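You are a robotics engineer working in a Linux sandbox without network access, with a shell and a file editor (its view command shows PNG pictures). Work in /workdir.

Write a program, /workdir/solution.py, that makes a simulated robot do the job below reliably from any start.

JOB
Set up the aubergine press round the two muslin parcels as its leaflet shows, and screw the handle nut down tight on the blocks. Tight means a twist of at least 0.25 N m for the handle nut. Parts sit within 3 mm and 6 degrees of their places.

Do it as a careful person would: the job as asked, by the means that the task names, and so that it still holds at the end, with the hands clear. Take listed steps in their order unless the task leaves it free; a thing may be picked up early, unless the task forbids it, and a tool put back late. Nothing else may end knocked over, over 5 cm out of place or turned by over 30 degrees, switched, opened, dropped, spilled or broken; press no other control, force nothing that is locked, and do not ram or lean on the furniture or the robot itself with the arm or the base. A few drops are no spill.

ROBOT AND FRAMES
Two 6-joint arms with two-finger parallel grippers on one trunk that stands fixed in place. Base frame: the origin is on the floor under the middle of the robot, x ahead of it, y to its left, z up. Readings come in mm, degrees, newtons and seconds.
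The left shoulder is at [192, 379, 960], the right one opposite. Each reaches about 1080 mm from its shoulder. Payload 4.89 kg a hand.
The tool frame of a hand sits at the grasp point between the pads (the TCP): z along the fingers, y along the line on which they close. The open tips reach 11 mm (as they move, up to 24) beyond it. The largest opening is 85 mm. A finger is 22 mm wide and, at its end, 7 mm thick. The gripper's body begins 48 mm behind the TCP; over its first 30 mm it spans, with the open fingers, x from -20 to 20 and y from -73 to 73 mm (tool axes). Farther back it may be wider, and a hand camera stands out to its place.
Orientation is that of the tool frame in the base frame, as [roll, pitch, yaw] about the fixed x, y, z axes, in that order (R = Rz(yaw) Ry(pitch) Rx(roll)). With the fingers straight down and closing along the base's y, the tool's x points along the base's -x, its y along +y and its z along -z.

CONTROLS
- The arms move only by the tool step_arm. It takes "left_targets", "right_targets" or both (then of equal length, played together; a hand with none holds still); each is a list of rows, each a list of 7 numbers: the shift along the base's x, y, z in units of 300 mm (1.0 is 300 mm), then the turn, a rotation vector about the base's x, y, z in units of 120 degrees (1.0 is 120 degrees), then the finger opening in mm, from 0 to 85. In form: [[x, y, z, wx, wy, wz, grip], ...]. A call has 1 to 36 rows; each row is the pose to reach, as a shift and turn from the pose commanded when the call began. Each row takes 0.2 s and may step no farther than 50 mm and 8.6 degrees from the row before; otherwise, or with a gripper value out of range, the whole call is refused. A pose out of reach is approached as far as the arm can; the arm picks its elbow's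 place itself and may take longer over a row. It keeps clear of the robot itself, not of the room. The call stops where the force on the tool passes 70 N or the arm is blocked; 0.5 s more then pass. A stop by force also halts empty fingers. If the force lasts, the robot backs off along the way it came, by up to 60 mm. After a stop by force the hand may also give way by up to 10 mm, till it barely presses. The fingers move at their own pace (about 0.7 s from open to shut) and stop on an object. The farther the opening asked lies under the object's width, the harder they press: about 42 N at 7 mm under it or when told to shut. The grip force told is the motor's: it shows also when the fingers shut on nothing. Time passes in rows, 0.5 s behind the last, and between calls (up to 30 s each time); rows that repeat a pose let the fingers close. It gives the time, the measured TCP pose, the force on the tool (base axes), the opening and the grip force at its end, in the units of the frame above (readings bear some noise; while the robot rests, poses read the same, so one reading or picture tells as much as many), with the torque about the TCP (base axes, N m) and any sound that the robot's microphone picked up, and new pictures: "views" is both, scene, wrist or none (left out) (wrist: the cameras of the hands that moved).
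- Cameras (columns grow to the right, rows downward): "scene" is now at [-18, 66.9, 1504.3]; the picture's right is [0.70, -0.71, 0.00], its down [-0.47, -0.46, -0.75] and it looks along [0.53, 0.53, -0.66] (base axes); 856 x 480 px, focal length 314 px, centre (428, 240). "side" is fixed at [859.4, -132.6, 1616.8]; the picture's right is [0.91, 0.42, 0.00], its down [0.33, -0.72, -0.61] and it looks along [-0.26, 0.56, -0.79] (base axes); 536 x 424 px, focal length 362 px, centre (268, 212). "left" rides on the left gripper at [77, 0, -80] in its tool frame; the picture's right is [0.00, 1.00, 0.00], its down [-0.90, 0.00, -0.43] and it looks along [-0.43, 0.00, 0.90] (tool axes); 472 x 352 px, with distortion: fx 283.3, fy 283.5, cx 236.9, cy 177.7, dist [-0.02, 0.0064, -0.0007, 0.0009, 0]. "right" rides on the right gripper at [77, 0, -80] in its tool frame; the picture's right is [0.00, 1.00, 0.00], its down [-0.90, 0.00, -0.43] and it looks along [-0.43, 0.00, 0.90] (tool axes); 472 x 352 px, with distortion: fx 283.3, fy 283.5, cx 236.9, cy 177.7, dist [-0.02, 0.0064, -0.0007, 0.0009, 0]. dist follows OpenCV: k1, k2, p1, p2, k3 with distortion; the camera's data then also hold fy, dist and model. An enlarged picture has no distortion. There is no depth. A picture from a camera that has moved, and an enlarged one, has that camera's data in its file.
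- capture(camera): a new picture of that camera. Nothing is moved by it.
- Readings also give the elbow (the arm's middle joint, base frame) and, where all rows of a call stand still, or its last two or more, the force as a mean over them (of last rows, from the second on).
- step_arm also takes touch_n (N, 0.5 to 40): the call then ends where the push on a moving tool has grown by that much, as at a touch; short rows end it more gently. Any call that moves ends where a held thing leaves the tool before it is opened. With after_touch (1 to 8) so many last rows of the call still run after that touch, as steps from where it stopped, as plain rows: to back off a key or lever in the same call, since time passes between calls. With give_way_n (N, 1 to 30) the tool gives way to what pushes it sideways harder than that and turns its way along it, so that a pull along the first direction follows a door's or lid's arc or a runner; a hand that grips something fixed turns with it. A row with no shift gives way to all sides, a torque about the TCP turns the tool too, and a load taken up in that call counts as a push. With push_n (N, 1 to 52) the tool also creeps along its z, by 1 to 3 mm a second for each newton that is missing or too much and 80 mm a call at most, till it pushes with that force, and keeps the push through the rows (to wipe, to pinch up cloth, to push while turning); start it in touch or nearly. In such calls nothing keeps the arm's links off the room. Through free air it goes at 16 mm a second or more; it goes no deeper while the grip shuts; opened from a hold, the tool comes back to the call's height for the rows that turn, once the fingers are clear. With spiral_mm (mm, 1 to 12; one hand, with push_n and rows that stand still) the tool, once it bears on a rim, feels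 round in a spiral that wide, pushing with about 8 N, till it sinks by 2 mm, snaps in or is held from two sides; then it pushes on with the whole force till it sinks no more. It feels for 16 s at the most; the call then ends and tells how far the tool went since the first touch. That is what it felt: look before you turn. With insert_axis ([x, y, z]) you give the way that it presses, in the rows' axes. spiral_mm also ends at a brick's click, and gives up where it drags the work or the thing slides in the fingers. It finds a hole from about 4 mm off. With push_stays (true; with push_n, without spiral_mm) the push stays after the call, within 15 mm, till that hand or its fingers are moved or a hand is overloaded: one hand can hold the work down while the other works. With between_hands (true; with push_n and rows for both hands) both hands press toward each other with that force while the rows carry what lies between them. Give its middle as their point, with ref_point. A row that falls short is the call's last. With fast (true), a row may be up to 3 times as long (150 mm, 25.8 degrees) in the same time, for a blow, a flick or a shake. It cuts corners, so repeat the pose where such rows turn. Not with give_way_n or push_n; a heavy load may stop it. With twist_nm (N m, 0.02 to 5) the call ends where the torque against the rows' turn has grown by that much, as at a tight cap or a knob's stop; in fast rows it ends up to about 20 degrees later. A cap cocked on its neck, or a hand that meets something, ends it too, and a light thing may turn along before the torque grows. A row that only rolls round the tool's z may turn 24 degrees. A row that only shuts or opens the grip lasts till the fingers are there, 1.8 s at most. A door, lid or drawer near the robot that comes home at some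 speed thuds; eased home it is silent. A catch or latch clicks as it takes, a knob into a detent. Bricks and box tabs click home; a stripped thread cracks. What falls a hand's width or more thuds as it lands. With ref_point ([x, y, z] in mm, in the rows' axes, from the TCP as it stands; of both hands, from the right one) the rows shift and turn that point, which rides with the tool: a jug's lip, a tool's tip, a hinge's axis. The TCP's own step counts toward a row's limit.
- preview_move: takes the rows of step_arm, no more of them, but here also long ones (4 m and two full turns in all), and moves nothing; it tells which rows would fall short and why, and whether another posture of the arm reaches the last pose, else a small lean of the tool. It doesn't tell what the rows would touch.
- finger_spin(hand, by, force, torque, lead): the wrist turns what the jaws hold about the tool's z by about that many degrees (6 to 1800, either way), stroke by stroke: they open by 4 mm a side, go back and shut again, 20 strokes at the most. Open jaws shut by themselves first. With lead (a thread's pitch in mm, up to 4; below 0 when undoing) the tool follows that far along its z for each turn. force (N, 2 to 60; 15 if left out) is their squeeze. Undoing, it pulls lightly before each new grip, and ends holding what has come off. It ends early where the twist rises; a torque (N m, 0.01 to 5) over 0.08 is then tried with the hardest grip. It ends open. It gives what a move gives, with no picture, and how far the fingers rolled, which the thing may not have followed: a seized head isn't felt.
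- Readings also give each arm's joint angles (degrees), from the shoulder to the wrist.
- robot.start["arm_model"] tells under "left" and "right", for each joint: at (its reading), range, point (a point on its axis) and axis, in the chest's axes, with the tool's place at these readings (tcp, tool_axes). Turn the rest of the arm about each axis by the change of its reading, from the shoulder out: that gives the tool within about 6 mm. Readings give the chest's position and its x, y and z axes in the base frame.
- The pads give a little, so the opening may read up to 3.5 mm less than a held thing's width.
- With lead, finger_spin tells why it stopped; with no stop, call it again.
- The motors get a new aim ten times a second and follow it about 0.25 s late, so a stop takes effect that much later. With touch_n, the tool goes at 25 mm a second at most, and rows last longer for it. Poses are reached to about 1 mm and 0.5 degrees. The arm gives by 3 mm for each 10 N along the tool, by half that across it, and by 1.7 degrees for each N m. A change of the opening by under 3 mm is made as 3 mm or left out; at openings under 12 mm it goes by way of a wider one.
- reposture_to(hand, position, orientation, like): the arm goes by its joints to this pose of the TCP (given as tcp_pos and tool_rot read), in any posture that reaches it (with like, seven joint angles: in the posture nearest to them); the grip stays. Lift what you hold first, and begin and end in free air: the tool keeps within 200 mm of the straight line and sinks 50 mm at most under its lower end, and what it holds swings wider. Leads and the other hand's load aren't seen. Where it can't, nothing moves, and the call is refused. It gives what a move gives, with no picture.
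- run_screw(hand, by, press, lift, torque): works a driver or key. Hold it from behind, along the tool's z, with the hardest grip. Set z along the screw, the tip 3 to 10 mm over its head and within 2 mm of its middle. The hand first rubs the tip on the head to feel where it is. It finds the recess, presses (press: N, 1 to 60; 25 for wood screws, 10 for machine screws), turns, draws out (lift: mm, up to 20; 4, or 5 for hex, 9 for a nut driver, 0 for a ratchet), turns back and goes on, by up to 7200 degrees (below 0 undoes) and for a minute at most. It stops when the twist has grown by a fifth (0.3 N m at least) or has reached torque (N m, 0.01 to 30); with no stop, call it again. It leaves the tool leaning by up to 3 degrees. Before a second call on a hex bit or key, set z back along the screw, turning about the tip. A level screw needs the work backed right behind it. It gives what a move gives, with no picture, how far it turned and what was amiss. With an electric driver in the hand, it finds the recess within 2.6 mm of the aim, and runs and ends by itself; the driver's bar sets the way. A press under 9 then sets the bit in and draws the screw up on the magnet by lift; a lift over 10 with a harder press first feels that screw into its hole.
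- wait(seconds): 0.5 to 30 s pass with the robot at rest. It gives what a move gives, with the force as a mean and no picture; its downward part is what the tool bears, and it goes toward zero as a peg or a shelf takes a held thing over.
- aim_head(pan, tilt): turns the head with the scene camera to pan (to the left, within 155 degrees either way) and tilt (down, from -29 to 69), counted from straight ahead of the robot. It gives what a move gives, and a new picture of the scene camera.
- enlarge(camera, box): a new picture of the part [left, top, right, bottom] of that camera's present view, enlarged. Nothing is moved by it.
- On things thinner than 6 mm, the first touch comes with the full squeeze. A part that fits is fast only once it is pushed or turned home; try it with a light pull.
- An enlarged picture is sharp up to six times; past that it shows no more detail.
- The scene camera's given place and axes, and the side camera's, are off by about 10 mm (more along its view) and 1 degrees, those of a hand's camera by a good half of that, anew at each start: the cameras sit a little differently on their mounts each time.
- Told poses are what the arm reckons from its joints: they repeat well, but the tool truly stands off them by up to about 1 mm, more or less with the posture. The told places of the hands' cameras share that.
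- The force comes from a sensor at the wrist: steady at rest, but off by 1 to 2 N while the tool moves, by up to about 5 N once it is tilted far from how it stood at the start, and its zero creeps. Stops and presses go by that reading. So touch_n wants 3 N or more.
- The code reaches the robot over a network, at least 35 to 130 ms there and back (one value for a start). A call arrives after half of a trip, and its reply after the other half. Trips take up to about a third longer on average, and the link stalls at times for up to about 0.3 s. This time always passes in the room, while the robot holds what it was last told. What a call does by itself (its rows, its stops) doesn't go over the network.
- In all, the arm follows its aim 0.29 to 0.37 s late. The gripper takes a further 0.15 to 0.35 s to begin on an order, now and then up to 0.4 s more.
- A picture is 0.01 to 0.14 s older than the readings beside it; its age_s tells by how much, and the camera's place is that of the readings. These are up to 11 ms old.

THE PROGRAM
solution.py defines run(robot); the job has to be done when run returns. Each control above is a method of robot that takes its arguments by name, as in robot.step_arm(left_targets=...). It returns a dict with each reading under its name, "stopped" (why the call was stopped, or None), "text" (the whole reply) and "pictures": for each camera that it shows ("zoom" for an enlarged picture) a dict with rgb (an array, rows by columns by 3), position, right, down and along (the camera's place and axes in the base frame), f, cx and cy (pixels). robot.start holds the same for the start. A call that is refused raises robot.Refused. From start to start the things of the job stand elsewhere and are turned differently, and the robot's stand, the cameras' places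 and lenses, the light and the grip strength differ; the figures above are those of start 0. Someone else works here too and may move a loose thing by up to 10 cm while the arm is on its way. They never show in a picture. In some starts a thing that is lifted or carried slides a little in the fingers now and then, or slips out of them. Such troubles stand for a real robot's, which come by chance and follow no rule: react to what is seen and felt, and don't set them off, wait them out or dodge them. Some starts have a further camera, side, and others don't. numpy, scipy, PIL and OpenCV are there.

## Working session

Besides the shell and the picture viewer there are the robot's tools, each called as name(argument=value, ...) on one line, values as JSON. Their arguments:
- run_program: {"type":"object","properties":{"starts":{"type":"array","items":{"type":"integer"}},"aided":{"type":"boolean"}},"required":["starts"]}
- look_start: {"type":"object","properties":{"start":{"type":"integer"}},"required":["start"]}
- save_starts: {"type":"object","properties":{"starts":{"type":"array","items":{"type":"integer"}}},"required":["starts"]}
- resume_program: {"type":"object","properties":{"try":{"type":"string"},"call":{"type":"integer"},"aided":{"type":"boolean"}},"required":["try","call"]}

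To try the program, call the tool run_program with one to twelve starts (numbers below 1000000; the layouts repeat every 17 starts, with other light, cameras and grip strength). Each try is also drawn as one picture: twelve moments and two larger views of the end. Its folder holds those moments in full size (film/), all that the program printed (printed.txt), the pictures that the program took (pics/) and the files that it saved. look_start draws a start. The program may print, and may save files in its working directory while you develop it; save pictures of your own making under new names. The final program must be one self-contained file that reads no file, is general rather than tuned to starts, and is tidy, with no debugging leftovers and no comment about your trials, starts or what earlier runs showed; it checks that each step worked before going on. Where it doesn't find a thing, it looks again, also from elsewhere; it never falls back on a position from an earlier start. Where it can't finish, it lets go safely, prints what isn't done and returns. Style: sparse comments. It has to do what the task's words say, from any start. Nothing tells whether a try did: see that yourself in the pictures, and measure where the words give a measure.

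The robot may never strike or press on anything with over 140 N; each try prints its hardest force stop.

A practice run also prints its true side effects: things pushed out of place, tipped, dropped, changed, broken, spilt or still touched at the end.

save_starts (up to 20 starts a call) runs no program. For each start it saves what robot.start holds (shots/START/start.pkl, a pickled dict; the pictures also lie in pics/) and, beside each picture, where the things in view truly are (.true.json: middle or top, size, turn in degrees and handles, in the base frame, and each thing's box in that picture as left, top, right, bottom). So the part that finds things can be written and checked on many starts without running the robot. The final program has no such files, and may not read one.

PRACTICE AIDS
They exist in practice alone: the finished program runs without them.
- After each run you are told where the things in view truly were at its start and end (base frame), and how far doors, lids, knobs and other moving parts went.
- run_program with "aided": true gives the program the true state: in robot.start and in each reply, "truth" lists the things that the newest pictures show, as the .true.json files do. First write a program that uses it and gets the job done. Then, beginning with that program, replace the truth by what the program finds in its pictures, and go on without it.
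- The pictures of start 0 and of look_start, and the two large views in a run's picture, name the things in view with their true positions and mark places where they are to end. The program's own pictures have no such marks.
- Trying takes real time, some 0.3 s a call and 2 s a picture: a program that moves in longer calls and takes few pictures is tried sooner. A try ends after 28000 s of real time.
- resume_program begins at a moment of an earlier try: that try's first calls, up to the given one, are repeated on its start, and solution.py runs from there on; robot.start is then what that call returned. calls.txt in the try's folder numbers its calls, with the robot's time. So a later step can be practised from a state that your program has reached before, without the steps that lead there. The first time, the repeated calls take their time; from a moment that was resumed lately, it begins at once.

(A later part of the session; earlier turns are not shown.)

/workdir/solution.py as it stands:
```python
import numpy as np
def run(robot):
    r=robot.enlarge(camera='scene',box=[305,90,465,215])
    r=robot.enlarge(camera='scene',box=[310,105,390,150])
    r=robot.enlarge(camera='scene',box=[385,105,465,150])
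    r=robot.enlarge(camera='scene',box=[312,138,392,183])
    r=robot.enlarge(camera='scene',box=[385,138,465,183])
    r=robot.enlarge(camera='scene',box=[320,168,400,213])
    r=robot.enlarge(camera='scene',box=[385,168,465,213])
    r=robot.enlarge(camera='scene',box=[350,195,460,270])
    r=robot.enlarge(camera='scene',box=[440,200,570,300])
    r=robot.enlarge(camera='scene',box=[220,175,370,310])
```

View /workdir/m0.png

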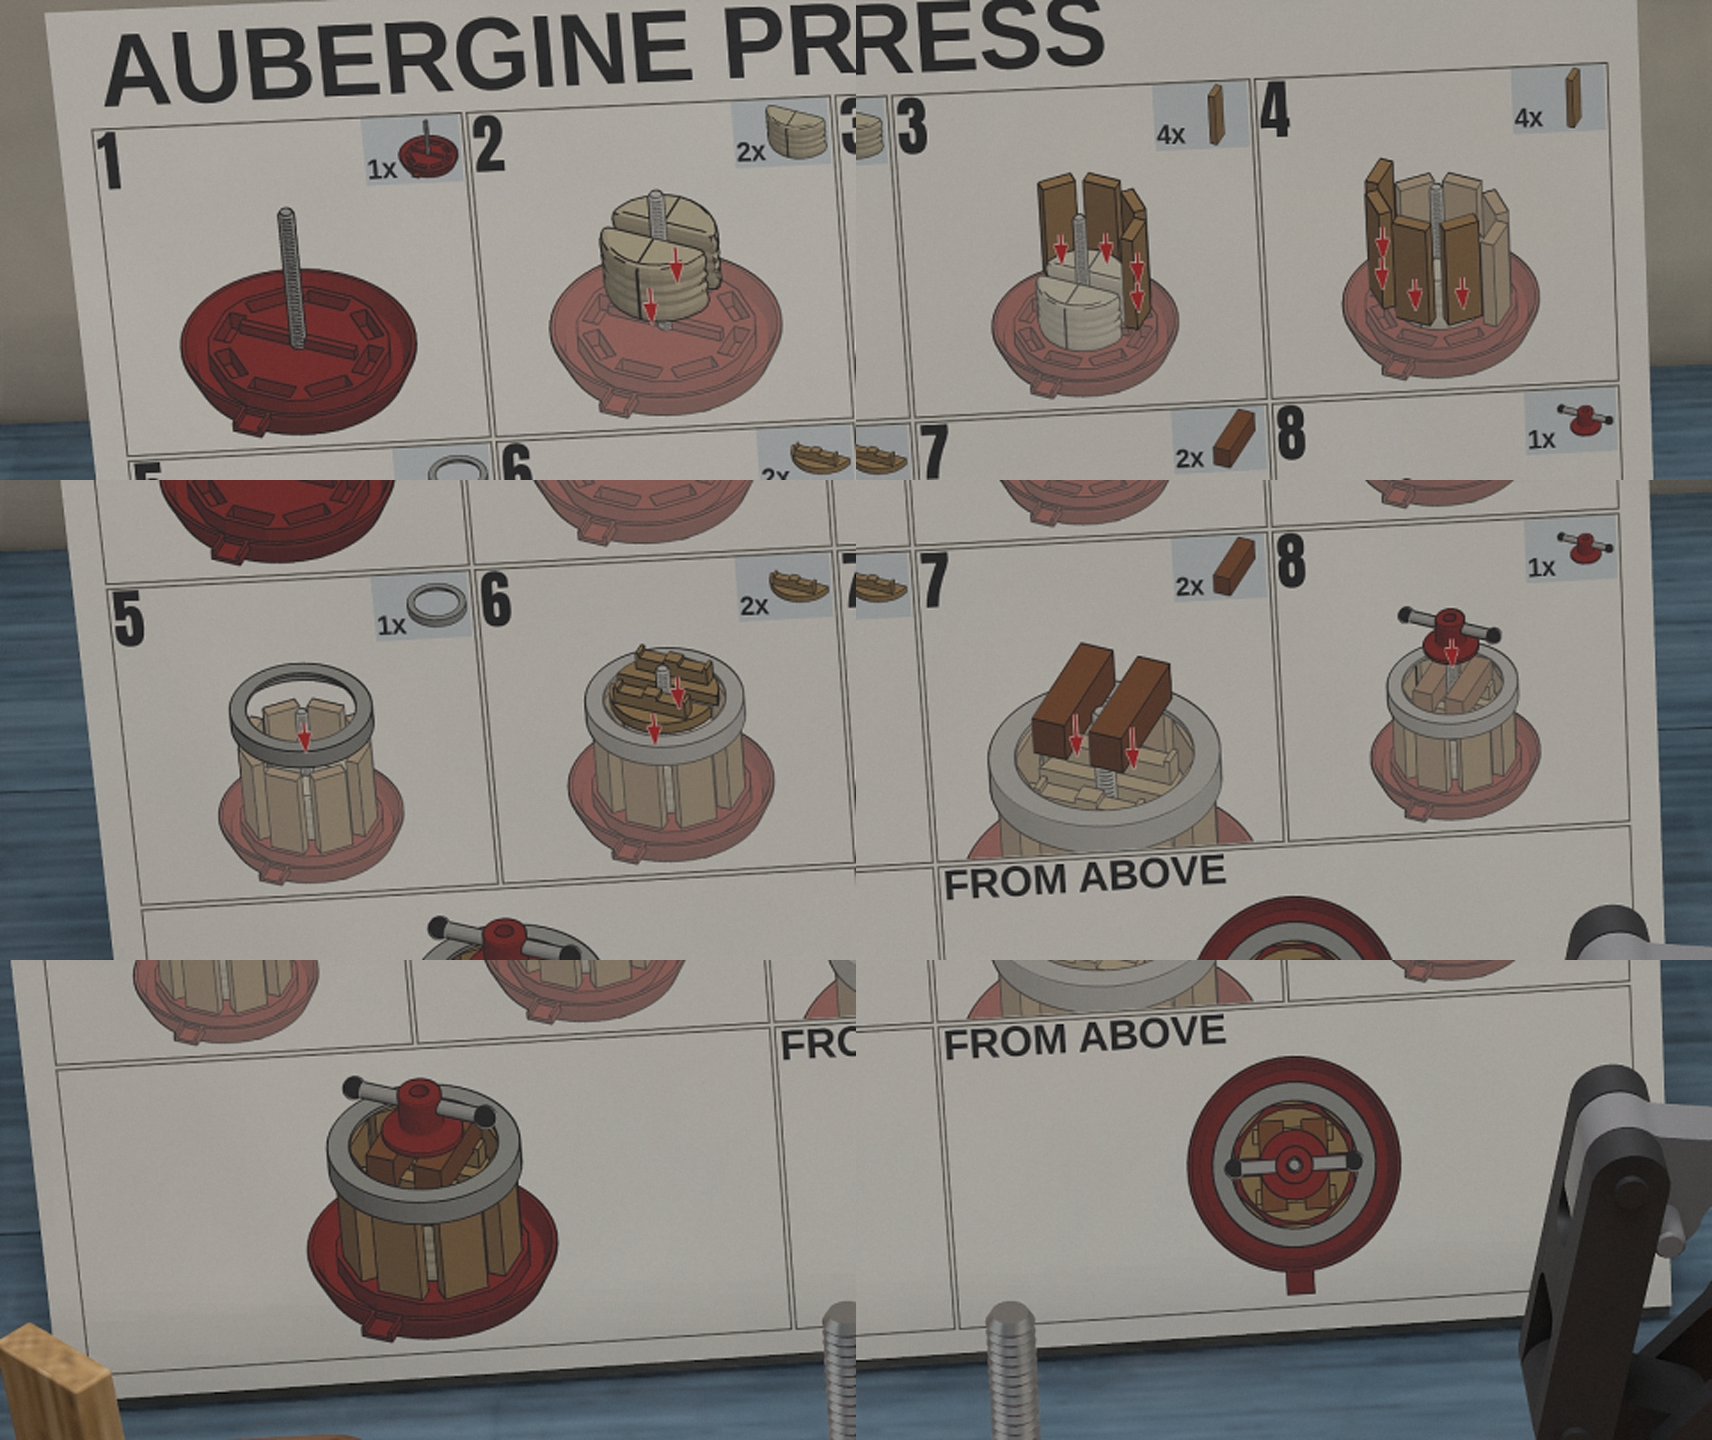

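View /workdir/m1.png

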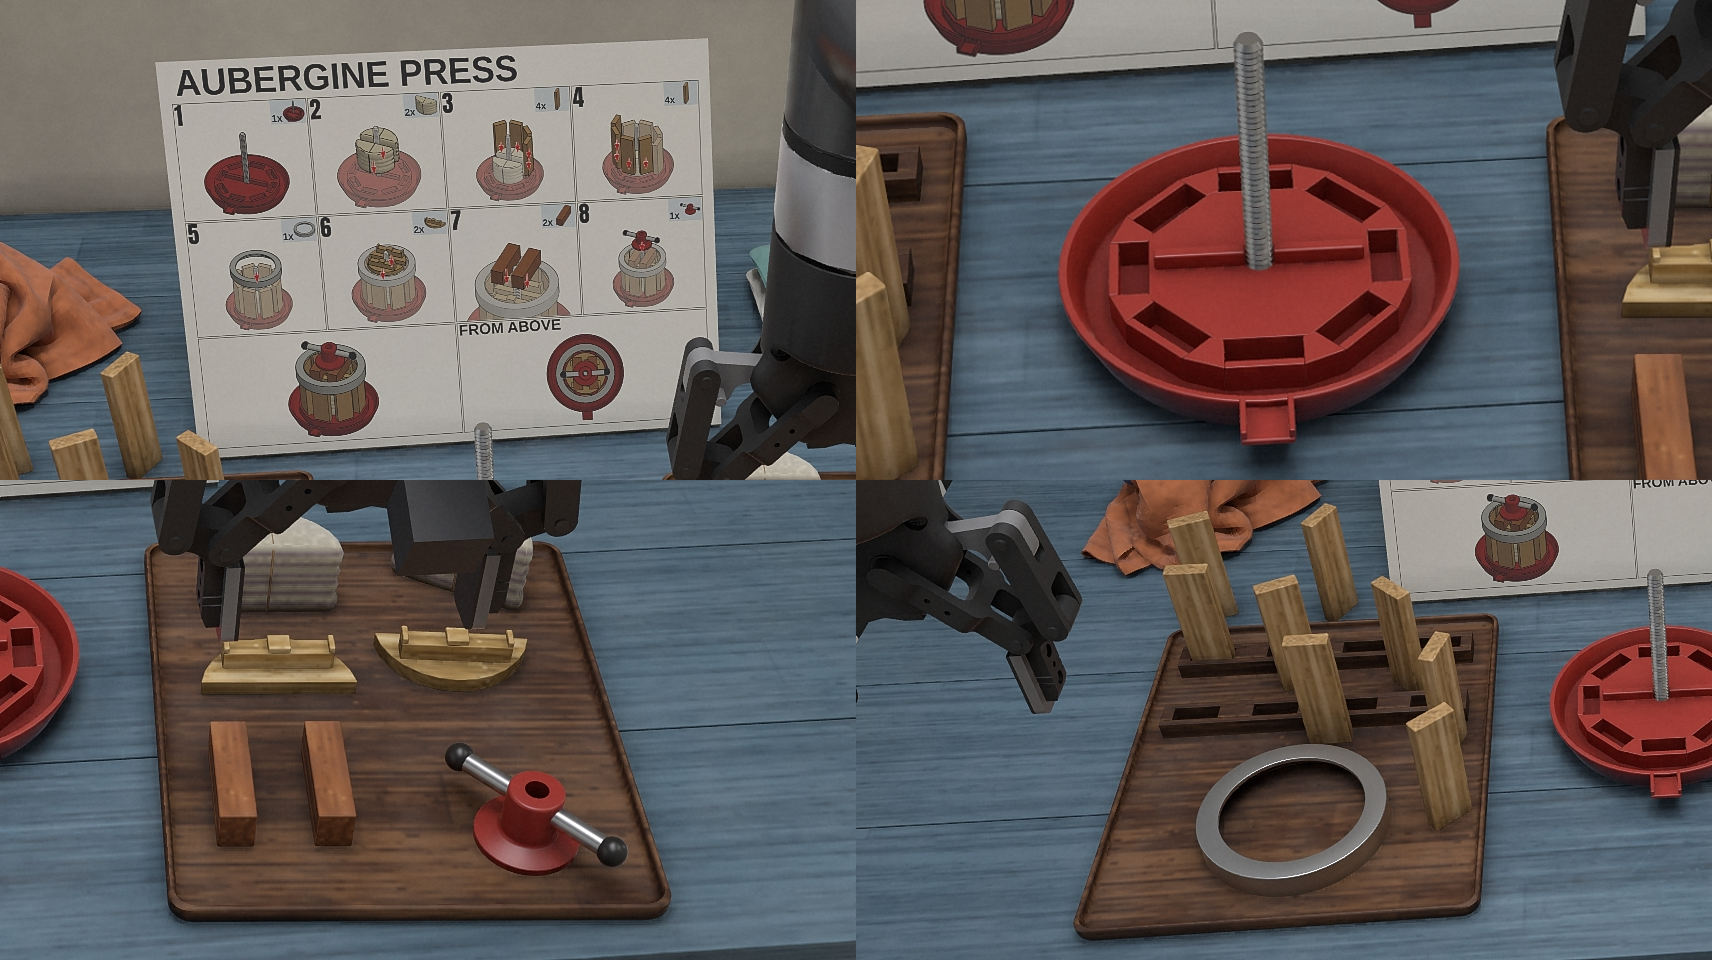

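View /workdir/runs/003_start6/film.png

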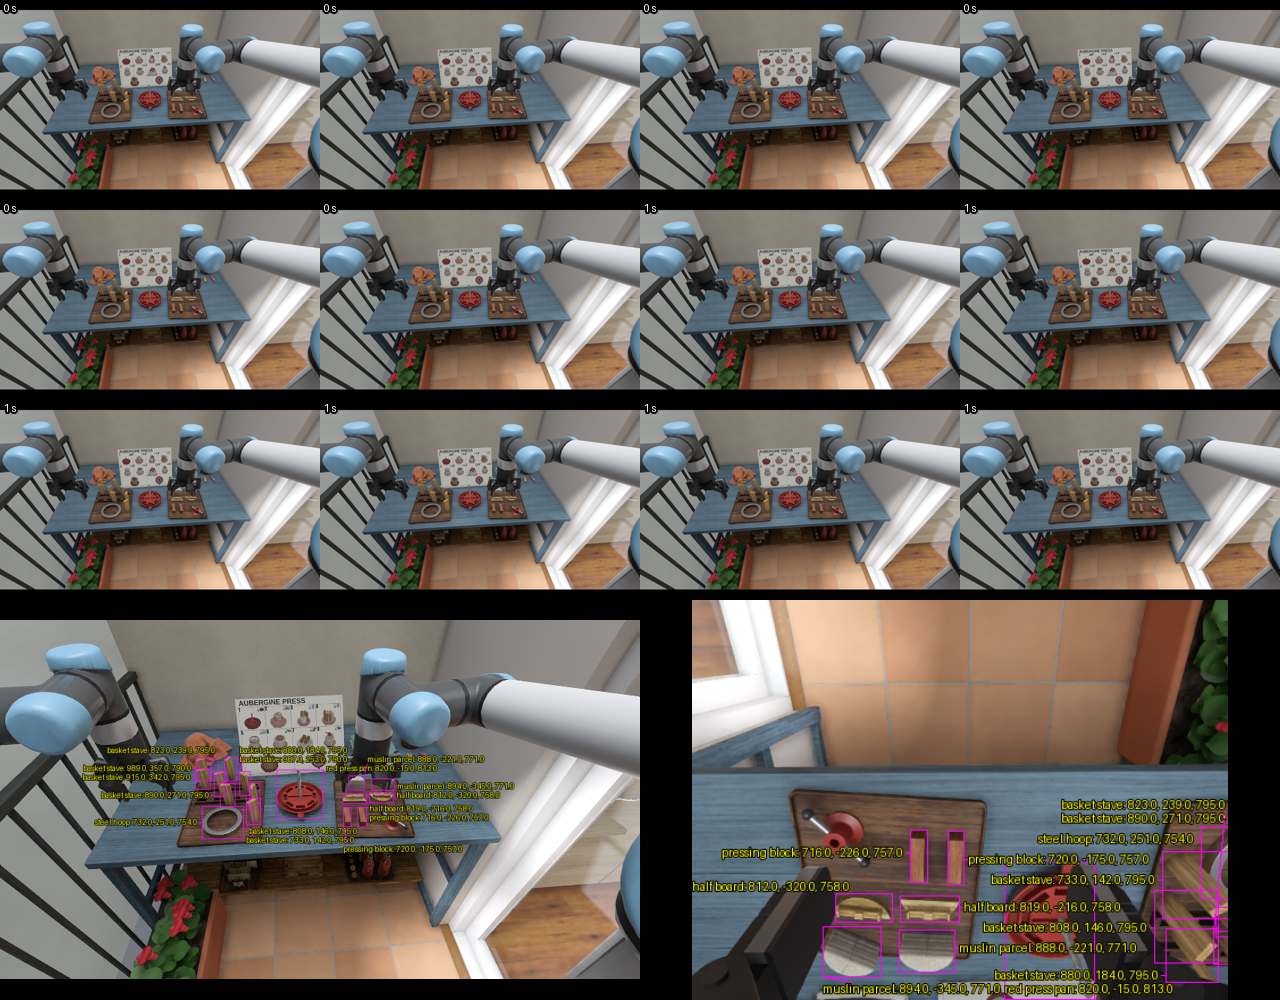

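```bash
cd /workdir; cat > tr.py <<'E'
import json,glob,pickle,numpy as np
def truth(s):
    T={}
    for f in glob.glob(f'/workdir/shots/{s}/pics/*.true.json'):
        for t in json.load(open(f))['things']:
            T[(t['name'],tuple(t['centre']))]=t
    return sorted(T.values(),key=lambda t:t['name'])
if __name__=='__main__':
  for s in range(17):
    T=truth(s); S=pickle.load(open(f'shots/{s}/start.pkl','rb'))
    print('---',s,list(S['pictures']),'L',S['left_tcp_pos'],S['left_tool_rot'],'R',S['right_tcp_pos'],S['right_tool_rot'],S['head pan, tilt'],S['chest position'],S['pictures']['scene']['f'])
    p=[t for t in T if 'pan' in t['name']][0]
    print('pan',p['centre'],p['yaw'],p['size'],p['foot_top_z'])
    a=np.radians(p['yaw']); R=np.array([[np.cos(a),np.sin(a)],[-np.sin(a),np.cos(a)]])
    out={}
    for t in T:
        d=R@(np.array(t['centre'][:2])-p['centre'][:2])
        out.setdefault(t['name'],[]).append('(%d,%d,%d|%d%s)'%(d[0],d[1],t['foot_top_z'][0],(t['yaw']-p['yaw']+180)%360-180,'' if t['tilt']==0 else ' tilt%d'%t['tilt']))
    for k,v in out.items():
        if 'pan' not in k: print('  ',k[-6:],' '.join(v))
E
python3 tr.py
```

```text
--- 0 ['scene', 'right', 'left', 'side'] L [315.7, 787.8, 1079.4] [180.0, 0.0, -180.0] R [471.5, 50.9, 987.4] [-179.8, 0.1, 179.8] [44.5, 41.4] [-0.0, -0.1, 960.0] 314.1
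pan [696.0, 438.0, 813.0] -39.0 [173.0, 190.0, 146.0] [740.0, 886.0]
    stave (-375,-9,745|130) (-256,105,745|-169) (-245,66,745|-2) (-156,-52,745|-85) (-337,221,740|-98) (-331,104,745|66) (-265,216,740|-102) (-182,134,745|-2)
    board (204,8,745|-4) (320,0,745|-4)
   parcel (208,77,745|-4) (325,68,745|-4)
    block (163,-130,745|-180) (214,-93,745|-4)
   l hoop (-253,-35,745|-86)
--- 1 ['scene', 'right', 'left', 'side'] L [595.0, 188.7, 1025.6] [180.0, 0.0, 180.0] R [641.0, -265.6, 1086.9] [-180.0, 0.0, 179.9] [-10.0, 44.0] [-0.0, -0.1, 959.8] 387.4
pan [761.0, -116.0, 813.0] -88.0 [173.0, 190.0, 146.0] [740.0, 886.0]
    stave (-374,48,745|37) (-290,81,745|-3) (-375,-18,745|148) (-149,-20,745|52) (-285,120,745|-87) (-292,233,740|0) (-339,112,745|-18) (-139,114,745|76)
    board (204,41,745|-1) (320,39,745|-1)
   parcel (205,110,745|-1) (320,108,745|-1)
    block (169,-58,745|-1) (221,-59,745|-1)
   l hoop (-266,-33,745|-3)
--- 2 ['scene', 'right', 'left', 'side'] L [696.6, 358.6, 1013.7] [180.0, 0.0, -180.0] R [546.8, -252.9, 1021.1] [180.0, 0.0, 179.9] [-1.5, 43.7] [0.1, 0.0, 960.0] 327.3
pan [774.0, -49.0, 813.0] -96.0 [173.0, 190.0, 146.0] [740.0, 886.0]
    stave (-348,4,745|-79) (-335,-116,745|-99) (-225,52,745|6) (-343,-55,745|25) (-177,97,745|59) (-271,91,745|37) (-296,149,745|8) (-142,-25,745|144)
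    board (286,-44,745|78) (318,57,745|23)
   parcel (201,153,745|1) (316,154,745|1)
    block (189,-81,745|99) (207,-12,745|-169)
   l hoop (-243,-62,745|6)
--- 3 ['scene', 'right', 'left', 'side'] L [579.0, 162.2, 1053.3] [180.0, 0.0, 180.0] R [510.3, -232.6, 1064.2] [-180.0, 0.0, 180.0] [-10.8, 34.0] [0.1, 0.1, 960.0] 389.9
pan [798.0, -112.0, 813.0] -91.0 [173.0, 190.0, 146.0] [740.0, 886.0]
    stave (-352,45,745|1) (-173,83,745|-155) (-149,-8,745|125) (-172,48,745|1) (-239,77,745|-162) (-332,179,740|-13) (-234,117,745|1) (-306,89,745|-23)
    board (234,-4,745|84) (316,24,745|173)
   parcel (199,86,745|-2) (315,82,745|-2)
    block (144,-17,745|-10) (218,-117,745|-138)
   l hoop (-260,-65,745|1)
--- 4 ['scene', 'right', 'left', 'side'] L [656.6, 468.6, 1094.7] [-180.0, 0.0, -180.0] R [589.3, -153.4, 1043.0] [180.0, -0.1, 179.8] [0.5, 41.3] [0.1, 0.1, 959.9] 295.3
pan [828.0, 48.0, 813.0] -83.0 [173.0, 190.0, 146.0] [740.0, 886.0]
    stave (-248,92,745|-173) (-290,98,745|-82) (-217,48,745|-7) (-154,-10,745|79) (-343,115,745|175) (-327,161,745|-176) (-156,-127,745|90) (-175,83,745|-114)
    board (238,-15,745|-8) (353,-32,745|-8)
   parcel (224,57,745|166) (362,58,745|4)
    block (191,-110,745|-8) (234,-107,745|-173)
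   l hoop (-261,-59,745|-7)
--- 5 ['scene', 'right', 'left', 'side'] L [609.4, 319.6, 1081.7] [180.0, 0.0, 180.0] R [582.3, -213.4, 1034.0] [-180.0, 0.0, 179.9] [6.4, 44.1] [0.1, 0.2, 959.8] 299.9
pan [818.0, 27.0, 813.0] -82.0 [173.0, 190.0, 146.0] [740.0, 886.0]
    stave (-284,98,745|41) (-166,89,745|157) (-227,60,745|-9) (-168,50,745|-9) (-337,18,745|89) (-373,42,745|70) (-230,89,745|159) (-157,120,745|-9)
    board (201,-35,745|173) (323,-42,745|-10)
   parcel (221,45,745|-10) (335,25,745|-10)
    block (158,-116,745|-10) (209,-125,745|-10)
   l hoop (-232,-59,745|19)
--- 6 ['scene', 'right', 'left', 'side'] L [528.8, 317.2, 1064.6] [-179.9, 0.1, 179.9] R [533.9, -170.2, 1046.8] [-180.0, 0.0, 179.9] [-4.9, 43.2] [0.0, 0.1, 960.1] 399.1
pan [820.0, -15.0, 813.0] -90.0 [173.0, 190.0, 146.0] [740.0, 886.0]
    stave (-268,167,740|-120) (-199,60,745|-44) (-161,-11,745|-109) (-286,70,745|23) (-357,95,745|0) (-372,169,740|-159) (-254,3,745|1) (-157,-86,745|39)
    board (201,-1,745|-4) (305,-8,745|172)
   parcel (206,67,745|-4) (330,73,745|-32)
    block (160,-100,745|-4) (211,-104,745|-4)
   l hoop (-266,-87,745|0)
--- 7 ['scene', 'right', 'left', 'side'] L [531.6, 178.7, 1067.1] [-180.0, 0.0, 179.9] R [600.6, -243.1, 1039.1] [-180.0, 0.0, 180.0] [-10.1, 44.0] [-0.0, -0.1, 960.0] 305.5
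pan [829.0, -71.0, 813.0] -102.0 [173.0, 190.0, 146.0] [740.0, 886.0]
    stave (-345,-16,745|-84) (-314,-11,745|-74) (-200,16,745|-142) (-126,-134,745|-70) (-194,83,745|9) (-336,132,740|160 tilt90) (-147,-11,745|-82) (-253,-1,745|-11)
    board (208,41,745|10) (323,62,745|10)
   parcel (185,96,745|20) (310,130,745|10)
    block (169,-62,745|11) (277,-27,745|160)
   l hoop (-279,-127,745|-9)
--- 8 ['scene', 'right', 'left', 'side'] L [536.7, 162.0, 1076.9] [180.0, 0.0, 179.9] R [646.4, -306.4, 1090.3] [-180.0, 0.0, 180.0] [-24.9, 47.4] [-0.1, -0.0, 960.0] 297.1
pan [779.0, -114.0, 813.0] 92.0 [173.0, 190.0, 146.0] [740.0, 886.0]
    stave (333,-220,740|-18) (291,-81,745|178) (350,-115,745|-146) (359,4,745|137) (358,49,745|88) (355,-175,745|171) (247,-110,745|115) (168,-146,745|178)
    board (-194,-40,745|-161) (-337,-35,745|-179)
   parcel (-220,-103,745|-179) (-336,-104,745|-179)
    block (-188,67,745|-179) (-273,85,745|-178)
   l hoop (225,51,745|-108)
--- 9 ['scene', 'right', 'left', 'side'] L [581.8, 191.7, 1012.6] [180.0, 0.1, 180.0] R [579.4, -299.5, 1007.7] [-180.0, -0.1, 179.9] [-9.8, 44.1] [0.2, -0.2, 960.1] 358.5
pan [760.0, -67.0, 813.0] 101.0 [173.0, 190.0, 146.0] [740.0, 886.0]
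    stave (251,-183,745|34) (274,-145,745|169) (215,-133,745|169) (184,-226,745|136) (307,-241,745|-11) (168,-23,745|-59) (143,-66,745|-64) (202,-172,745|18)
    board (-231,-10,745|168) (-344,15,745|168)
   parcel (-245,-77,745|168) (-358,-53,745|168)
    block (-176,82,745|168) (-227,93,745|168)
   l hoop (287,-16,745|157)
--- 10 ['scene', 'right', 'left', 'side'] L [630.0, 154.4, 1031.8] [-180.0, -0.1, -180.0] R [700.5, -384.6, 1002.3] [-179.9, 0.0, 180.0] [-9.6, 42.7] [0.0, -0.0, 960.1] 364.9
pan [832.0, -106.0, 813.0] 88.0 [173.0, 190.0, 146.0] [740.0, 886.0]
    stave (151,103,745|68) (355,31,745|-109) (153,48,745|18) (162,-3,745|-180) (342,-74,745|-180) (360,78,745|-74) (213,-26,745|-14) (162,-73,745|-180)
    board (-213,-14,745|178) (-329,-11,745|178)
   parcel (-195,-93,745|161) (-331,-80,745|178)
    block (-194,77,745|-123) (-261,97,745|-3)
   l hoop (253,108,745|-180)
--- 11 ['scene', 'right', 'left', 'side'] L [700.8, 290.3, 1016.9] [180.0, 0.0, -180.0] R [528.7, -186.5, 1052.5] [-180.0, 0.0, 179.9] [-0.3, 42.4] [-0.0, 0.1, 960.1] 315.3
pan [764.0, -6.0, 813.0] 91.0 [173.0, 190.0, 146.0] [740.0, 886.0]
    stave (360,-41,745|-73) (208,-122,745|-117) (176,-185,745|146) (164,-88,745|179) (264,-230,740|37) (306,-136,745|21) (246,-129,745|-95) (139,-134,745|-158)
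    board (-214,-63,745|-176) (-343,-40,745|175)
   parcel (-234,-119,745|175) (-349,-109,745|175)
    block (-186,47,745|175) (-238,52,745|175)
   l hoop (235,21,745|121)
--- 12 ['scene', 'right', 'left', 'side'] L [699.3, 350.4, 1021.0] [-180.0, 0.0, 180.0] R [532.3, -176.4, 1086.4] [-180.0, 0.0, -180.0] [-6.6, 43.8] [-0.1, -0.1, 960.0] 317.5
pan [750.0, -60.0, 813.0] -81.0 [173.0, 190.0, 146.0] [740.0, 886.0]
    stave (-220,112,745|2) (-295,186,745|161) (-283,284,740|37) (-355,75,745|-43) (-319,222,745|-9) (-219,239,745|179) (-152,-37,745|-59) (-119,156,745|101)
    board (214,25,745|-7) (329,11,745|-7)
   parcel (230,104,745|-180) (338,80,745|-7)
    block (161,-98,745|156) (212,-100,745|-179)
   l hoop (-258,27,745|-9)
--- 13 ['scene', 'right', 'left', 'side'] L [605.6, 262.5, 1055.6] [180.0, 0.0, 179.9] R [571.7, -262.0, 1028.2] [-179.8, 0.2, -179.8] [-7.9, 41.3] [-0.1, 0.2, 960.1] 328.6
pan [830.0, -111.0, 813.0] 82.0 [173.0, 190.0, 146.0] [740.0, 886.0]
    stave (300,-24,745|166) (225,-22,745|146) (340,141,745|176) (135,140,745|126) (360,-40,745|-172) (318,50,745|-167) (353,-109,740|143) (173,-95,745|14)
    board (-197,-4,745|-171) (-311,-22,745|-171)
   parcel (-186,-72,745|-171) (-301,-90,745|-171)
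    block (-179,100,745|-171) (-231,92,745|-171)
   l hoop (245,128,745|-172)
--- 14 ['scene', 'right', 'left', 'side'] L [641.7, 311.1, 1036.3] [-180.0, 0.0, -180.0] R [587.8, -292.0, 1080.5] [180.0, -0.1, 180.0] [-2.7, 42.2] [0.1, 0.2, 959.9] 361.3
pan [763.0, -63.0, 813.0] -8.0 [173.0, 190.0, 146.0] [740.0, 886.0]
    stave (19,371,745|-80) (184,307,740|-121) (14,181,745|53) (-41,160,745|159) (177,361,740|-176) (99,325,745|-80) (95,183,745|-63) (146,217,745|81)
    board (99,-210,745|-79) (120,-324,745|-79)
   parcel (168,-197,745|-79) (191,-321,745|-67)
    block (-59,-265,745|-177) (4,-261,745|156)
   l hoop (-75,263,745|-80)
--- 15 ['scene', 'right', 'left', 'side'] L [663.9, 362.9, 1059.0] [-180.0, 0.0, 180.0] R [509.7, -232.7, 1079.0] [-179.9, -0.1, -180.0] [-8.4, 45.1] [0.0, 0.1, 960.0] 295.3
pan [859.0, -28.0, 813.0] -179.0 [173.0, 190.0, 146.0] [740.0, 886.0]
    stave (11,-351,745|91) (-31,-290,745|91) (-88,-218,745|103) (-21,-184,745|-67) (-24,-235,745|96) (-133,-296,740|89) (-60,-231,745|91) (90,-156,745|115)
    board (49,213,745|90) (50,329,745|90)
   parcel (-19,214,745|90) (-18,330,745|90)
    block (151,178,745|90) (151,230,745|90)
   l hoop (126,-284,745|-75)
--- 16 ['scene', 'right', 'left', 'side'] L [521.2, 206.6, 1096.0] [179.9, 0.0, 180.0] R [611.3, -210.5, 1024.6] [-180.0, 0.0, -180.0] [-5.1, 44.3] [-0.1, -0.1, 960.0] 399.1
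pan [737.0, -79.0, 813.0] -91.0 [173.0, 190.0, 146.0] [740.0, 886.0]
    stave (-331,129,745|-174) (-157,39,745|68) (-362,-4,745|-153) (-154,-58,745|-122) (-336,241,740|1) (-261,121,745|54) (-361,52,745|-47) (-187,123,745|-174)
    board (204,92,745|0) (320,93,745|0)
   parcel (204,161,745|0) (320,162,745|0)
    block (171,-9,745|0) (223,-9,745|0)
   l hoop (-255,-42,745|90)
```

```bash
cd /workdir; python3 - <<'E'
from PIL import Image
W=Image.new('RGB',(856*3,480*3))
for i in range(8):
    s=9+i
    W.paste(Image.open(f'/workdir/shots/{s}/pics/000_scene.png'),((i%3)*856,(i//3)*480))
W.save(f'/workdir/m1.png')
E
```

```text
(no output)
```

View /workdir/m1.png

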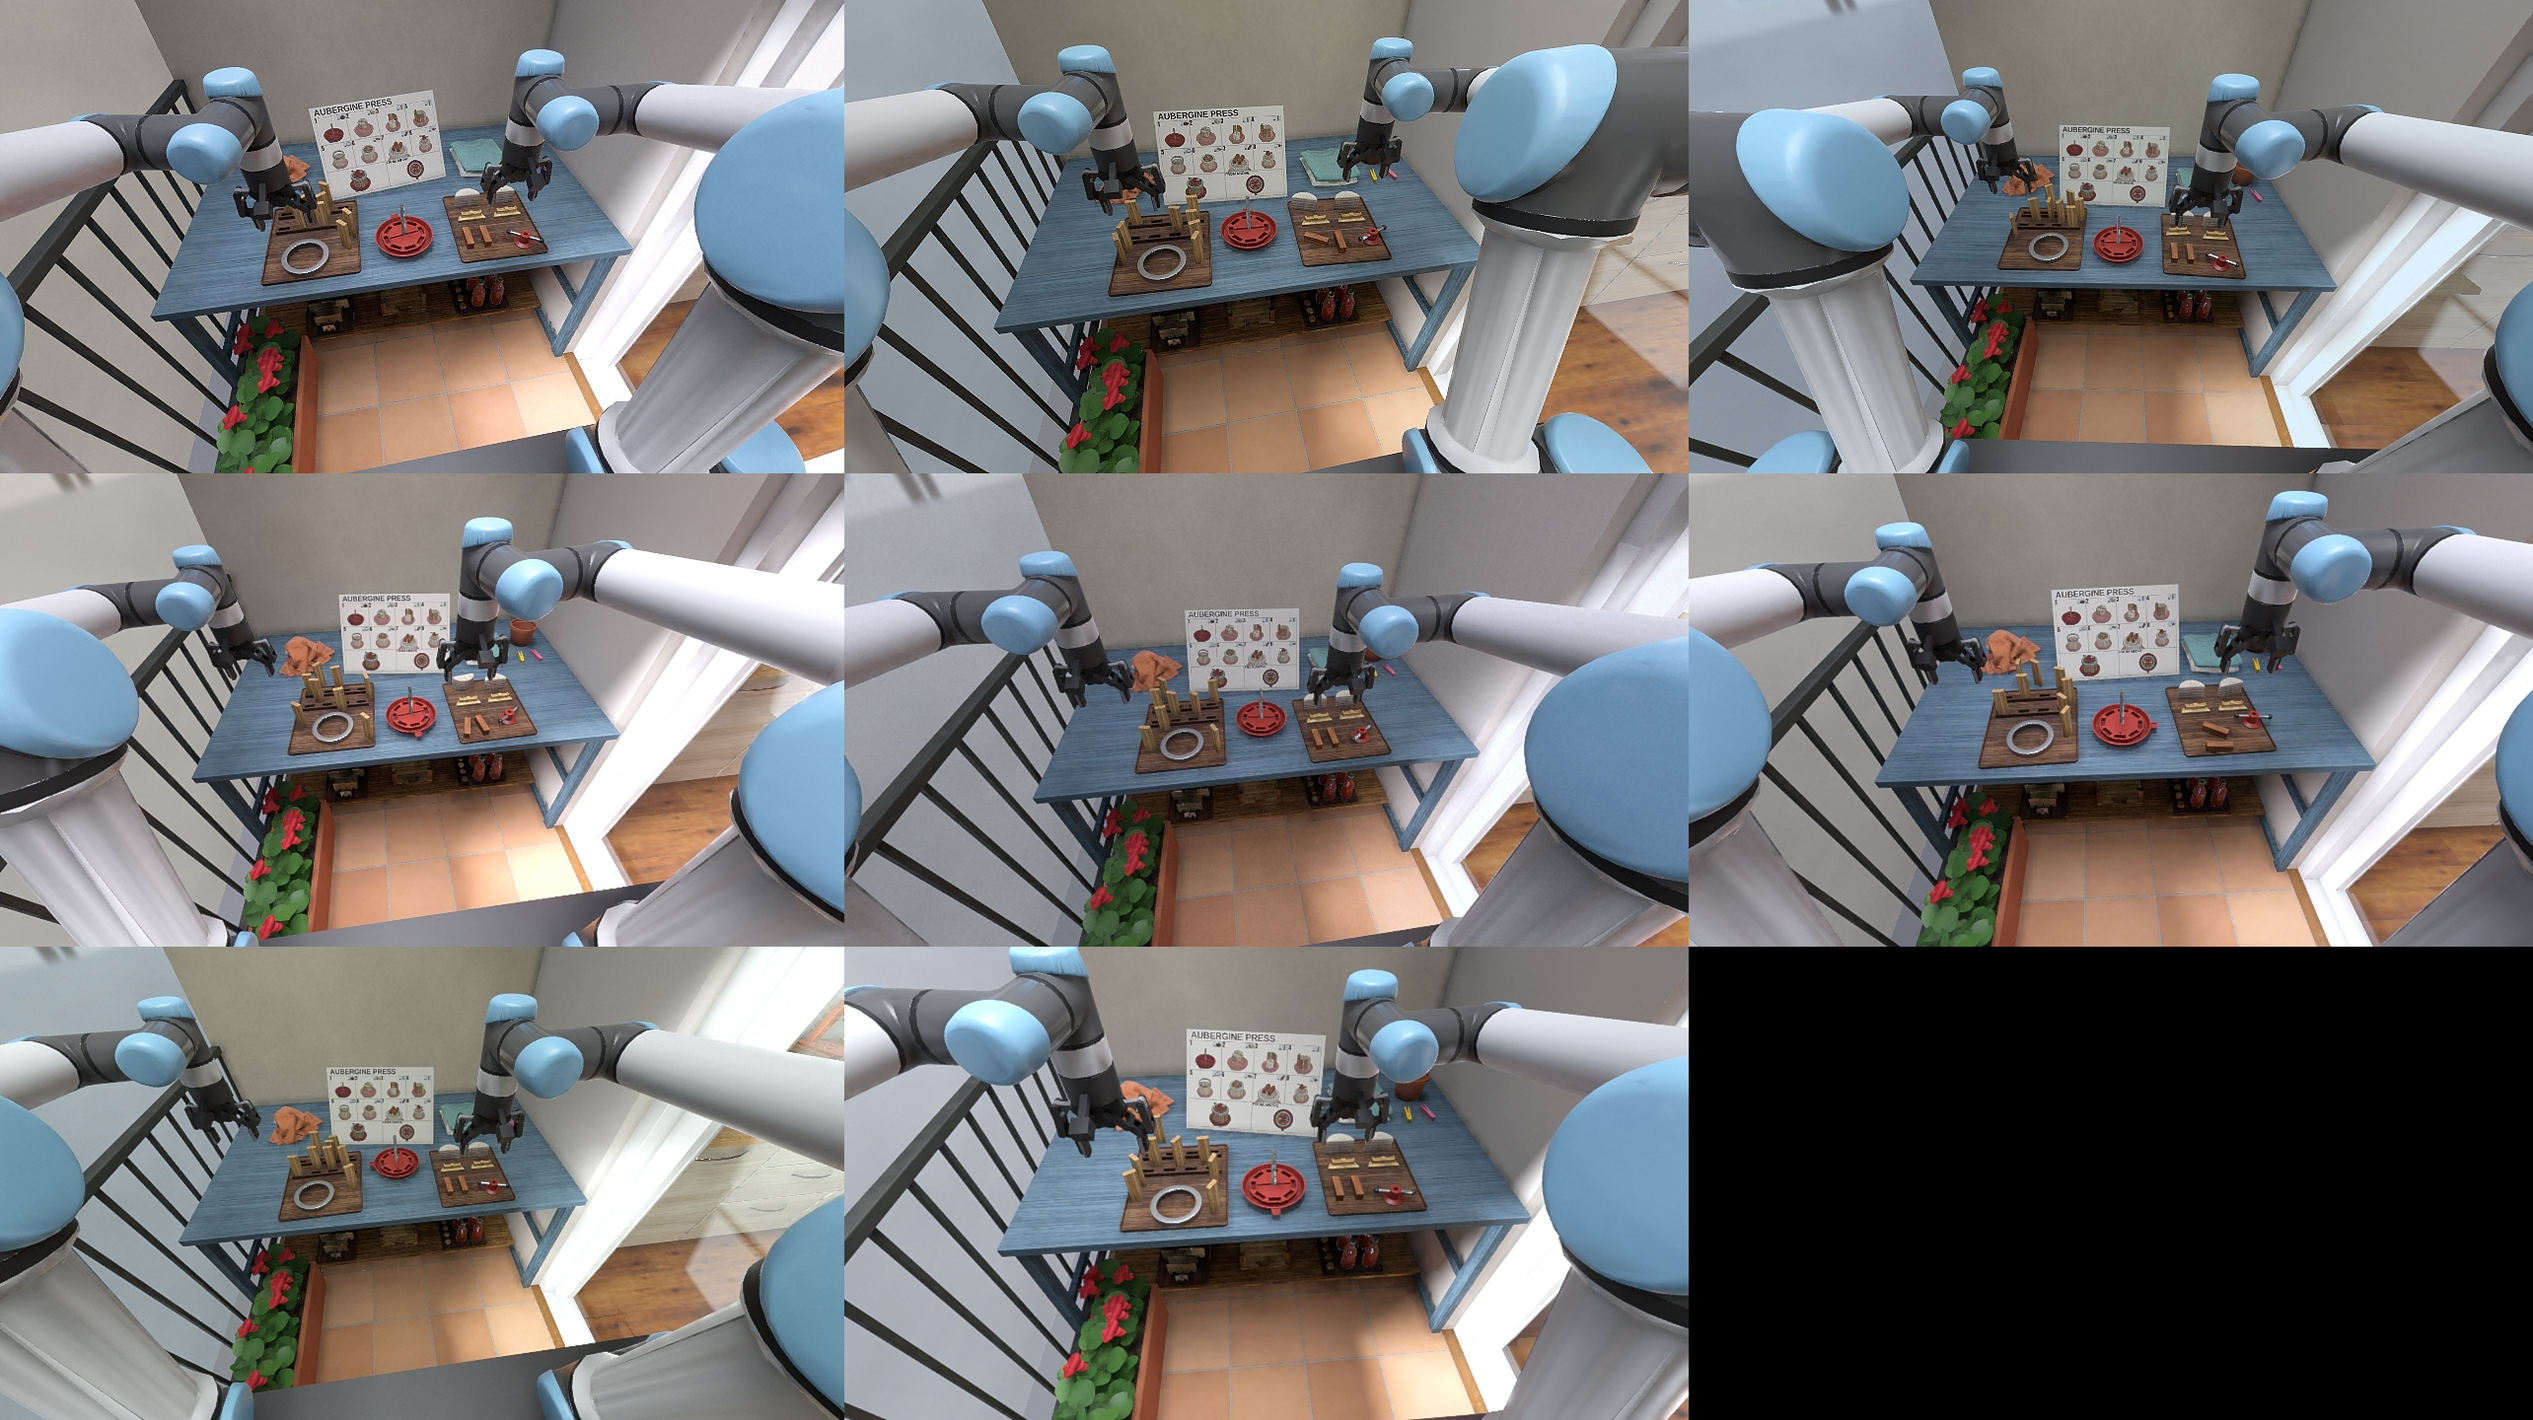

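```bash
cd /workdir; cat > k0.py <<'E'
import pickle,numpy as np
from scipy.spatial.transform import Rotation as Ro
from tr import truth
np.set_printoptions(precision=1,suppress=True)
for s in (0,6):
  S=pickle.load(open(f'shots/{s}/start.pkl','rb'))
  for h in ('left','right'):
    m=S['arm_model'][h]
    R=np.eye(3);t=np.zeros(3);pts=[];axs=[]
    for i in range(7):
        p=np.array(m['point'][i]);a=np.array(m['axis'][i])
        pts.append(R@p+t);axs.append(R@a)
        Ri=Ro.from_rotvec(a*np.radians(0-m['at'][i])).as_matrix()
        t=R@(p-Ri@p)+t;R=R@Ri
    print(s,h,np.array(pts).tolist().__repr__()[:0]);print(np.c_[np.array(pts),np.array(axs)]);print(R@m['tcp']+t,(R@np.array(m['tool_axes']).T).T.ravel())
for s in range(17):
    T=truth(s);o={}
    for t in T:
        c=np.array(t['centre'][:2]);o.setdefault(t['name'][-6:],[]).append((np.hypot(*(c-[60,420])),np.hypot(*(c-[60,-420]))))
    print(s,'pan L%d R%d'%o['ss pan'][0],'staves L',sorted(int(a) for a,b in o[' stave']),'hoop L%d R%d'%o['l hoop'][0],'parcel R',[int(b) for a,b in o['parcel']],'board',[int(b) for a,b in o[' board']],'block',[int(b) for a,b in o[' block']])
E
python3 k0.py; grep -o '{[^{]*"tilt": 90[^}]*}' shots/7/pics/*.true.json
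```

```text
0 left 
[[ 60.  420.    0.    0.    0.   -1. ]
 [ 60.  282.    0.    0.    1.    0. ]
 [ 60.  282.    0.    0.    0.    0. ]
 [ 60.  413.  425.    0.    1.    0. ]
 [ 60.  413.  816.9  -0.   -1.    0. ]
 [ 60.  286.  816.9   1.   -0.   -0. ]
 [160.  186.  816.9   0.    1.    0. ]]
[160.   44.  816.9] [-1.  0. -0.  0.  0. -1. -0. -1. -0.]
0 right 
[[  60.  -420.     0.     0.     0.     1. ]
 [  60.  -282.     0.     0.     1.     0. ]
 [  60.  -282.     0.     0.     0.     0. ]
 [  60.  -413.   425.     0.     1.    -0. ]
 [  60.1 -413.   817.1   -0.    -1.    -0. ]
 [  60.1 -286.   817.1   -1.     0.     0. ]
 [ 160.1 -186.   817.     0.     1.     0. ]]
[160.1 -44.  817.1] [-1.  0.  0.  0. -0.  1.  0.  1.  0.]
6 left 
[[ 60. 420.   0.   0.   0.  -1.]
 [ 60. 282.   0.  -0.   1.   0.]
 [ 60. 282.   0.   0.   0.   0.]
 [ 60. 413. 425.  -0.   1.   0.]
 [ 60. 413. 817.   0.  -1.   0.]
 [ 60. 286. 817.   1.   0.  -0.]
 [160. 186. 817.  -0.   1.   0.]]
[160.  44. 817.] [-1. -0.  0. -0.  0. -1.  0. -1. -0.]
6 right 
[[  60.  -420.     0.     0.     0.     1. ]
 [  60.  -282.     0.    -0.     1.     0. ]
 [  60.  -282.     0.     0.     0.     0. ]
 [  60.  -413.   425.    -0.     1.     0. ]
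 [  60.  -413.1  817.1    0.    -1.    -0. ]
 [  59.9 -286.1  817.1   -1.    -0.    -0. ]
 [ 160.  -186.1  817.1   -0.     1.    -0. ]]
[160.  -44.  817.1] [-1. -0. -0. -0.  0.  1. -0.  1. -0.]
0 pan L636 R1068 staves L [418, 486, 536, 540, 567, 625, 652, 667] hoop L443 R1074 parcel R [1156, 1169] board [1087, 1102] block [944, 987]
1 pan L882 R764 staves L [688, 753, 778, 809, 824, 847, 901, 953] hoop L711 R869 parcel R [825, 821] board [756, 752] block [661, 654]
2 pan L854 R804 staves L [644, 705, 764, 774, 828, 858, 882, 913] hoop L711 R918 parcel R [860, 835] board [646, 739] block [642, 699]
3 pan L909 R799 staves L [810, 825, 863, 868, 871, 900, 910, 945] hoop L728 R885 parcel R [827, 815] board [732, 757] block [736, 623]
4 pan L853 R899 staves L [663, 771, 804, 833, 837, 841, 851, 888] hoop L687 R988 parcel R [888, 877] board [814, 787] block [731, 724]
5 pan L853 R879 staves L [731, 748, 801, 814, 821, 829, 850, 882] hoop L688 R944 parcel R [866, 838] board [789, 770] block [719, 699]
6 pan L875 R861 staves L [728, 784, 796, 843, 853, 858, 931, 941] hoop L692 R949 parcel R [851, 837] board [785, 758] block [704, 684]
7 pan L912 R844 staves L [745, 838, 842, 855, 859, 879, 946, 987] hoop L727 R956 parcel R [837, 832] board [777, 763] block [700, 689]
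8 pan L895 R781 staves L [680, 723, 825, 841, 868, 898, 932, 947] hoop L729 R846 parcel R [834, 835] board [774, 766] block [667, 643]
9 pan L852 R783 staves L [760, 809, 812, 828, 856, 869, 888, 925] hoop L691 R918 parcel R [832, 821] board [764, 751] block [673, 661]
10 pan L934 R833 staves L [724, 769, 771, 817, 861, 865, 877, 926] hoop L723 R881 parcel R [866, 841] board [785, 772] block [698, 667]
11 pan L822 R816 staves L [741, 831, 843, 847, 850, 882, 919, 943] hoop L704 R938 parcel R [847, 822] board [796, 753] block [697, 678]
12 pan L840 R778 staves L [712, 718, 805, 843, 869, 892, 920, 939] hoop L711 R918 parcel R [842, 822] board [764, 753] block [645, 638]
13 pan L935 R829 staves L [699, 751, 792, 868, 878, 880, 948, 964] hoop L728 R885 parcel R [823, 818] board [755, 749] block [661, 652]
14 pan L852 R788 staves L [754, 782, 803, 864, 881, 924, 941, 951] hoop L697 R914 parcel R [853, 848] board [783, 777] block [615, 677]
15 pan L916 R889 staves L [764, 787, 839, 845, 858, 881, 912, 938] hoop L688 R948 parcel R [841, 825] board [773, 756] block [684, 671]
16 pan L841 R758 staves L [692, 709, 748, 796, 829, 838, 863, 938] hoop L683 R874 parcel R [845, 834] board [777, 765] block [686, 674]
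shots/7/pics/000_left.true.json:{"name": "basket stave", "centre": [1029.0, 231.0, 746.0], "size": [32.0, 12.0, 100.0], "yaw": 58.0, "tilt": 90, "foot_top_z": [740.0, 752.0], "box": [238, 323, 276, 357]}
shots/7/pics/000_right.true.json:{"name": "basket stave", "centre": [1029.0, 231.0, 746.0], "size": [32.0, 12.0, 100.0], "yaw": 58.0, "tilt": 90, "foot_top_z": [740.0, 752.0]}
shots/7/pics/000_scene.true.json:{"name": "basket stave", "centre": [1029.0, 231.0, 746.0], "size": [32.0, 12.0, 100.0], "yaw": 58.0, "tilt": 90, "foot_top_z": [740.0, 752.0], "box": [324, 193, 333, 202]}
shots/7/pics/000_side.true.json:{"name": "basket stave", "centre": [1029.0, 231.0, 746.0], "size": [32.0, 12.0, 100.0], "yaw": 58.0, "tilt": 90, "foot_top_z": [740.0, 752.0], "box": [80, 275, 116, 320]}
```

```bash
mkdir -p /workdir/dev && cd /workdir && cat > dev/x0.py <<'E'
import numpy as np, pickle, time
from scipy.spatial.transform import Rotation as Ro
np.set_printoptions(precision=2,suppress=True,linewidth=200)
def Rz(a): return Ro.from_euler('z',a,degrees=True).as_matrix()
def Ry(a): return Ro.from_euler('y',a,degrees=True).as_matrix()
def Rx(a): return Ro.from_euler('x',a,degrees=True).as_matrix()
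DOWN=np.diag([-1.,1,-1])
class X:
    def __init__(s,robot):
        s.r=robot; s.last=robot.start; s.g={h:min(85,robot.start[h+'_gripper_width']) for h in('left','right')}; s.shots=[]
        s.cmd={h:s.pose(h) for h in('left','right')}
    def pose(s,h):
        return np.array(s.last[h+'_tcp_pos'],float),Ro.from_euler('xyz',s.last[h+'_tool_rot'],degrees=True).as_matrix()
    def move(s,h,p=None,R=None,g=None,step=45,hold=0,rel=False,v=False,**kw):
        p0,R0=s.cmd[h]
        p=p0 if p is None else np.array(p,float)+(p0 if rel else 0); R=R0 if R is None else R
        if g is not None: s.g[h]=g
        w=Ro.from_matrix(R@R0.T).as_rotvec(degrees=True)
        n=int(max(1,np.ceil(np.linalg.norm(p-p0)/step),np.ceil(np.linalg.norm(w)/8.3)))
        rows=[list((p-p0)*k/n/300)+list(w*k/n/120)+[s.g[h]] for k in list(range(1,n+1))+[n]*hold]
        s.last=s.r.step_arm(**{h+'_targets':rows},**kw)
        s.cmd[h]=(p,R)
        q,Q=s.pose(h)
        if s.last['stopped']: s.cmd[h]=(q,Q)
        if v or s.last['stopped'] or np.linalg.norm(q-p)>1.5:
            L=s.last; print('move',h,p,'err',q-p,Ro.from_matrix(Q@R.T).as_rotvec(degrees=True),'F',L[h+'_force'],'T',L[h+'_torque'],'w',L[h+'_gripper_width'],L[h+'_gripper_force'],'t',L['time'],L['stopped'])
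        return s.last
    def shot(s,h,tag,target=None,zoom=None):
        if zoom is None: r=s.r.capture(camera=h); pic=r['pictures'][h]
        else:
            c=s.cam(h); d=np.array(target)-c[0]; q=c[1].T@d
            W,H=(472,352); u=236+283*q[0]/q[2]; v=176+283*q[1]/q[2]
            u=np.clip(u,W/2/zoom,W-W/2/zoom); v=np.clip(v,H/2/zoom,H-H/2/zoom)
            r=s.r.enlarge(camera=h,box=[u-W/2/zoom,v-H/2/zoom,u+W/2/zoom,v+H/2/zoom]); pic=r['pictures']['zoom']
        s.shots.append(dict(pic=pic,tag=tag,hand=h,pose=s.pose(h),truth=r.get('truth'),w=s.last[h+'_gripper_width']))
        return pic
    def cam(s,h):
        p,R=s.pose(h); C=np.array([[0,1,0],[-.9026,0,-.4305],[-.4305,0,.9026]]).T
        return p+R@[77,0,-80],R@C
    def view(s,h,target,dist,yaw,tilt=0):
        R=Rz(yaw)@Ry(-tilt)@DOWN
        c=np.array(target)-dist*(R@[-.4305,0,.9026])
        p=c-R@[77,0,-80]
        R0=s.cmd[h][1]; y0=np.degrees(np.arctan2(-R0[0,1],R0[1,1]))
        if abs(yaw-y0)>170: s.move(h,(p+s.cmd[h][0])/2,Rz((yaw+y0)/2)@DOWN)
        s.move(h,p,R,hold=1,v=True)
    def save(s,n='shots.pkl'): pickle.dump(s.shots,open(n,'wb'))
E
cat dev/x0.py > solution.py; cat >> solution.py <<'E'
def run(robot):
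    import os
    print(os.getcwd(),os.listdir('.'),os.path.exists('/workdir/dev/x0.py'))
    x=X(robot); h='right'
    P=np.array([737,-79,770.])
    x.move('left',[450,350,1100])
    try:
      for yaw,tilt in((0,0),(90,0),(160,0),(-90,0),(0,-20),(45,25)):
        x.view(h,P,270,yaw,tilt)
        x.shot(h,'pan'); x.shot(h,'pan',P,1.8)
      print(x.last['text'])
      x.move(h,[700,-300,1000],DOWN)
      for name,T in (('parcel',[894,-286,770]),('board',[825,-285,760]),('block',[724,-275,760]),('nut',[715,-410,770])):
        for yaw,tilt in ((0,0),(90,0),(-60,10)):
            x.view(h,T,220,yaw,tilt)
            x.shot(h,name,T,2.2)
    finally: x.save()
E
```

```text
(no output)
```

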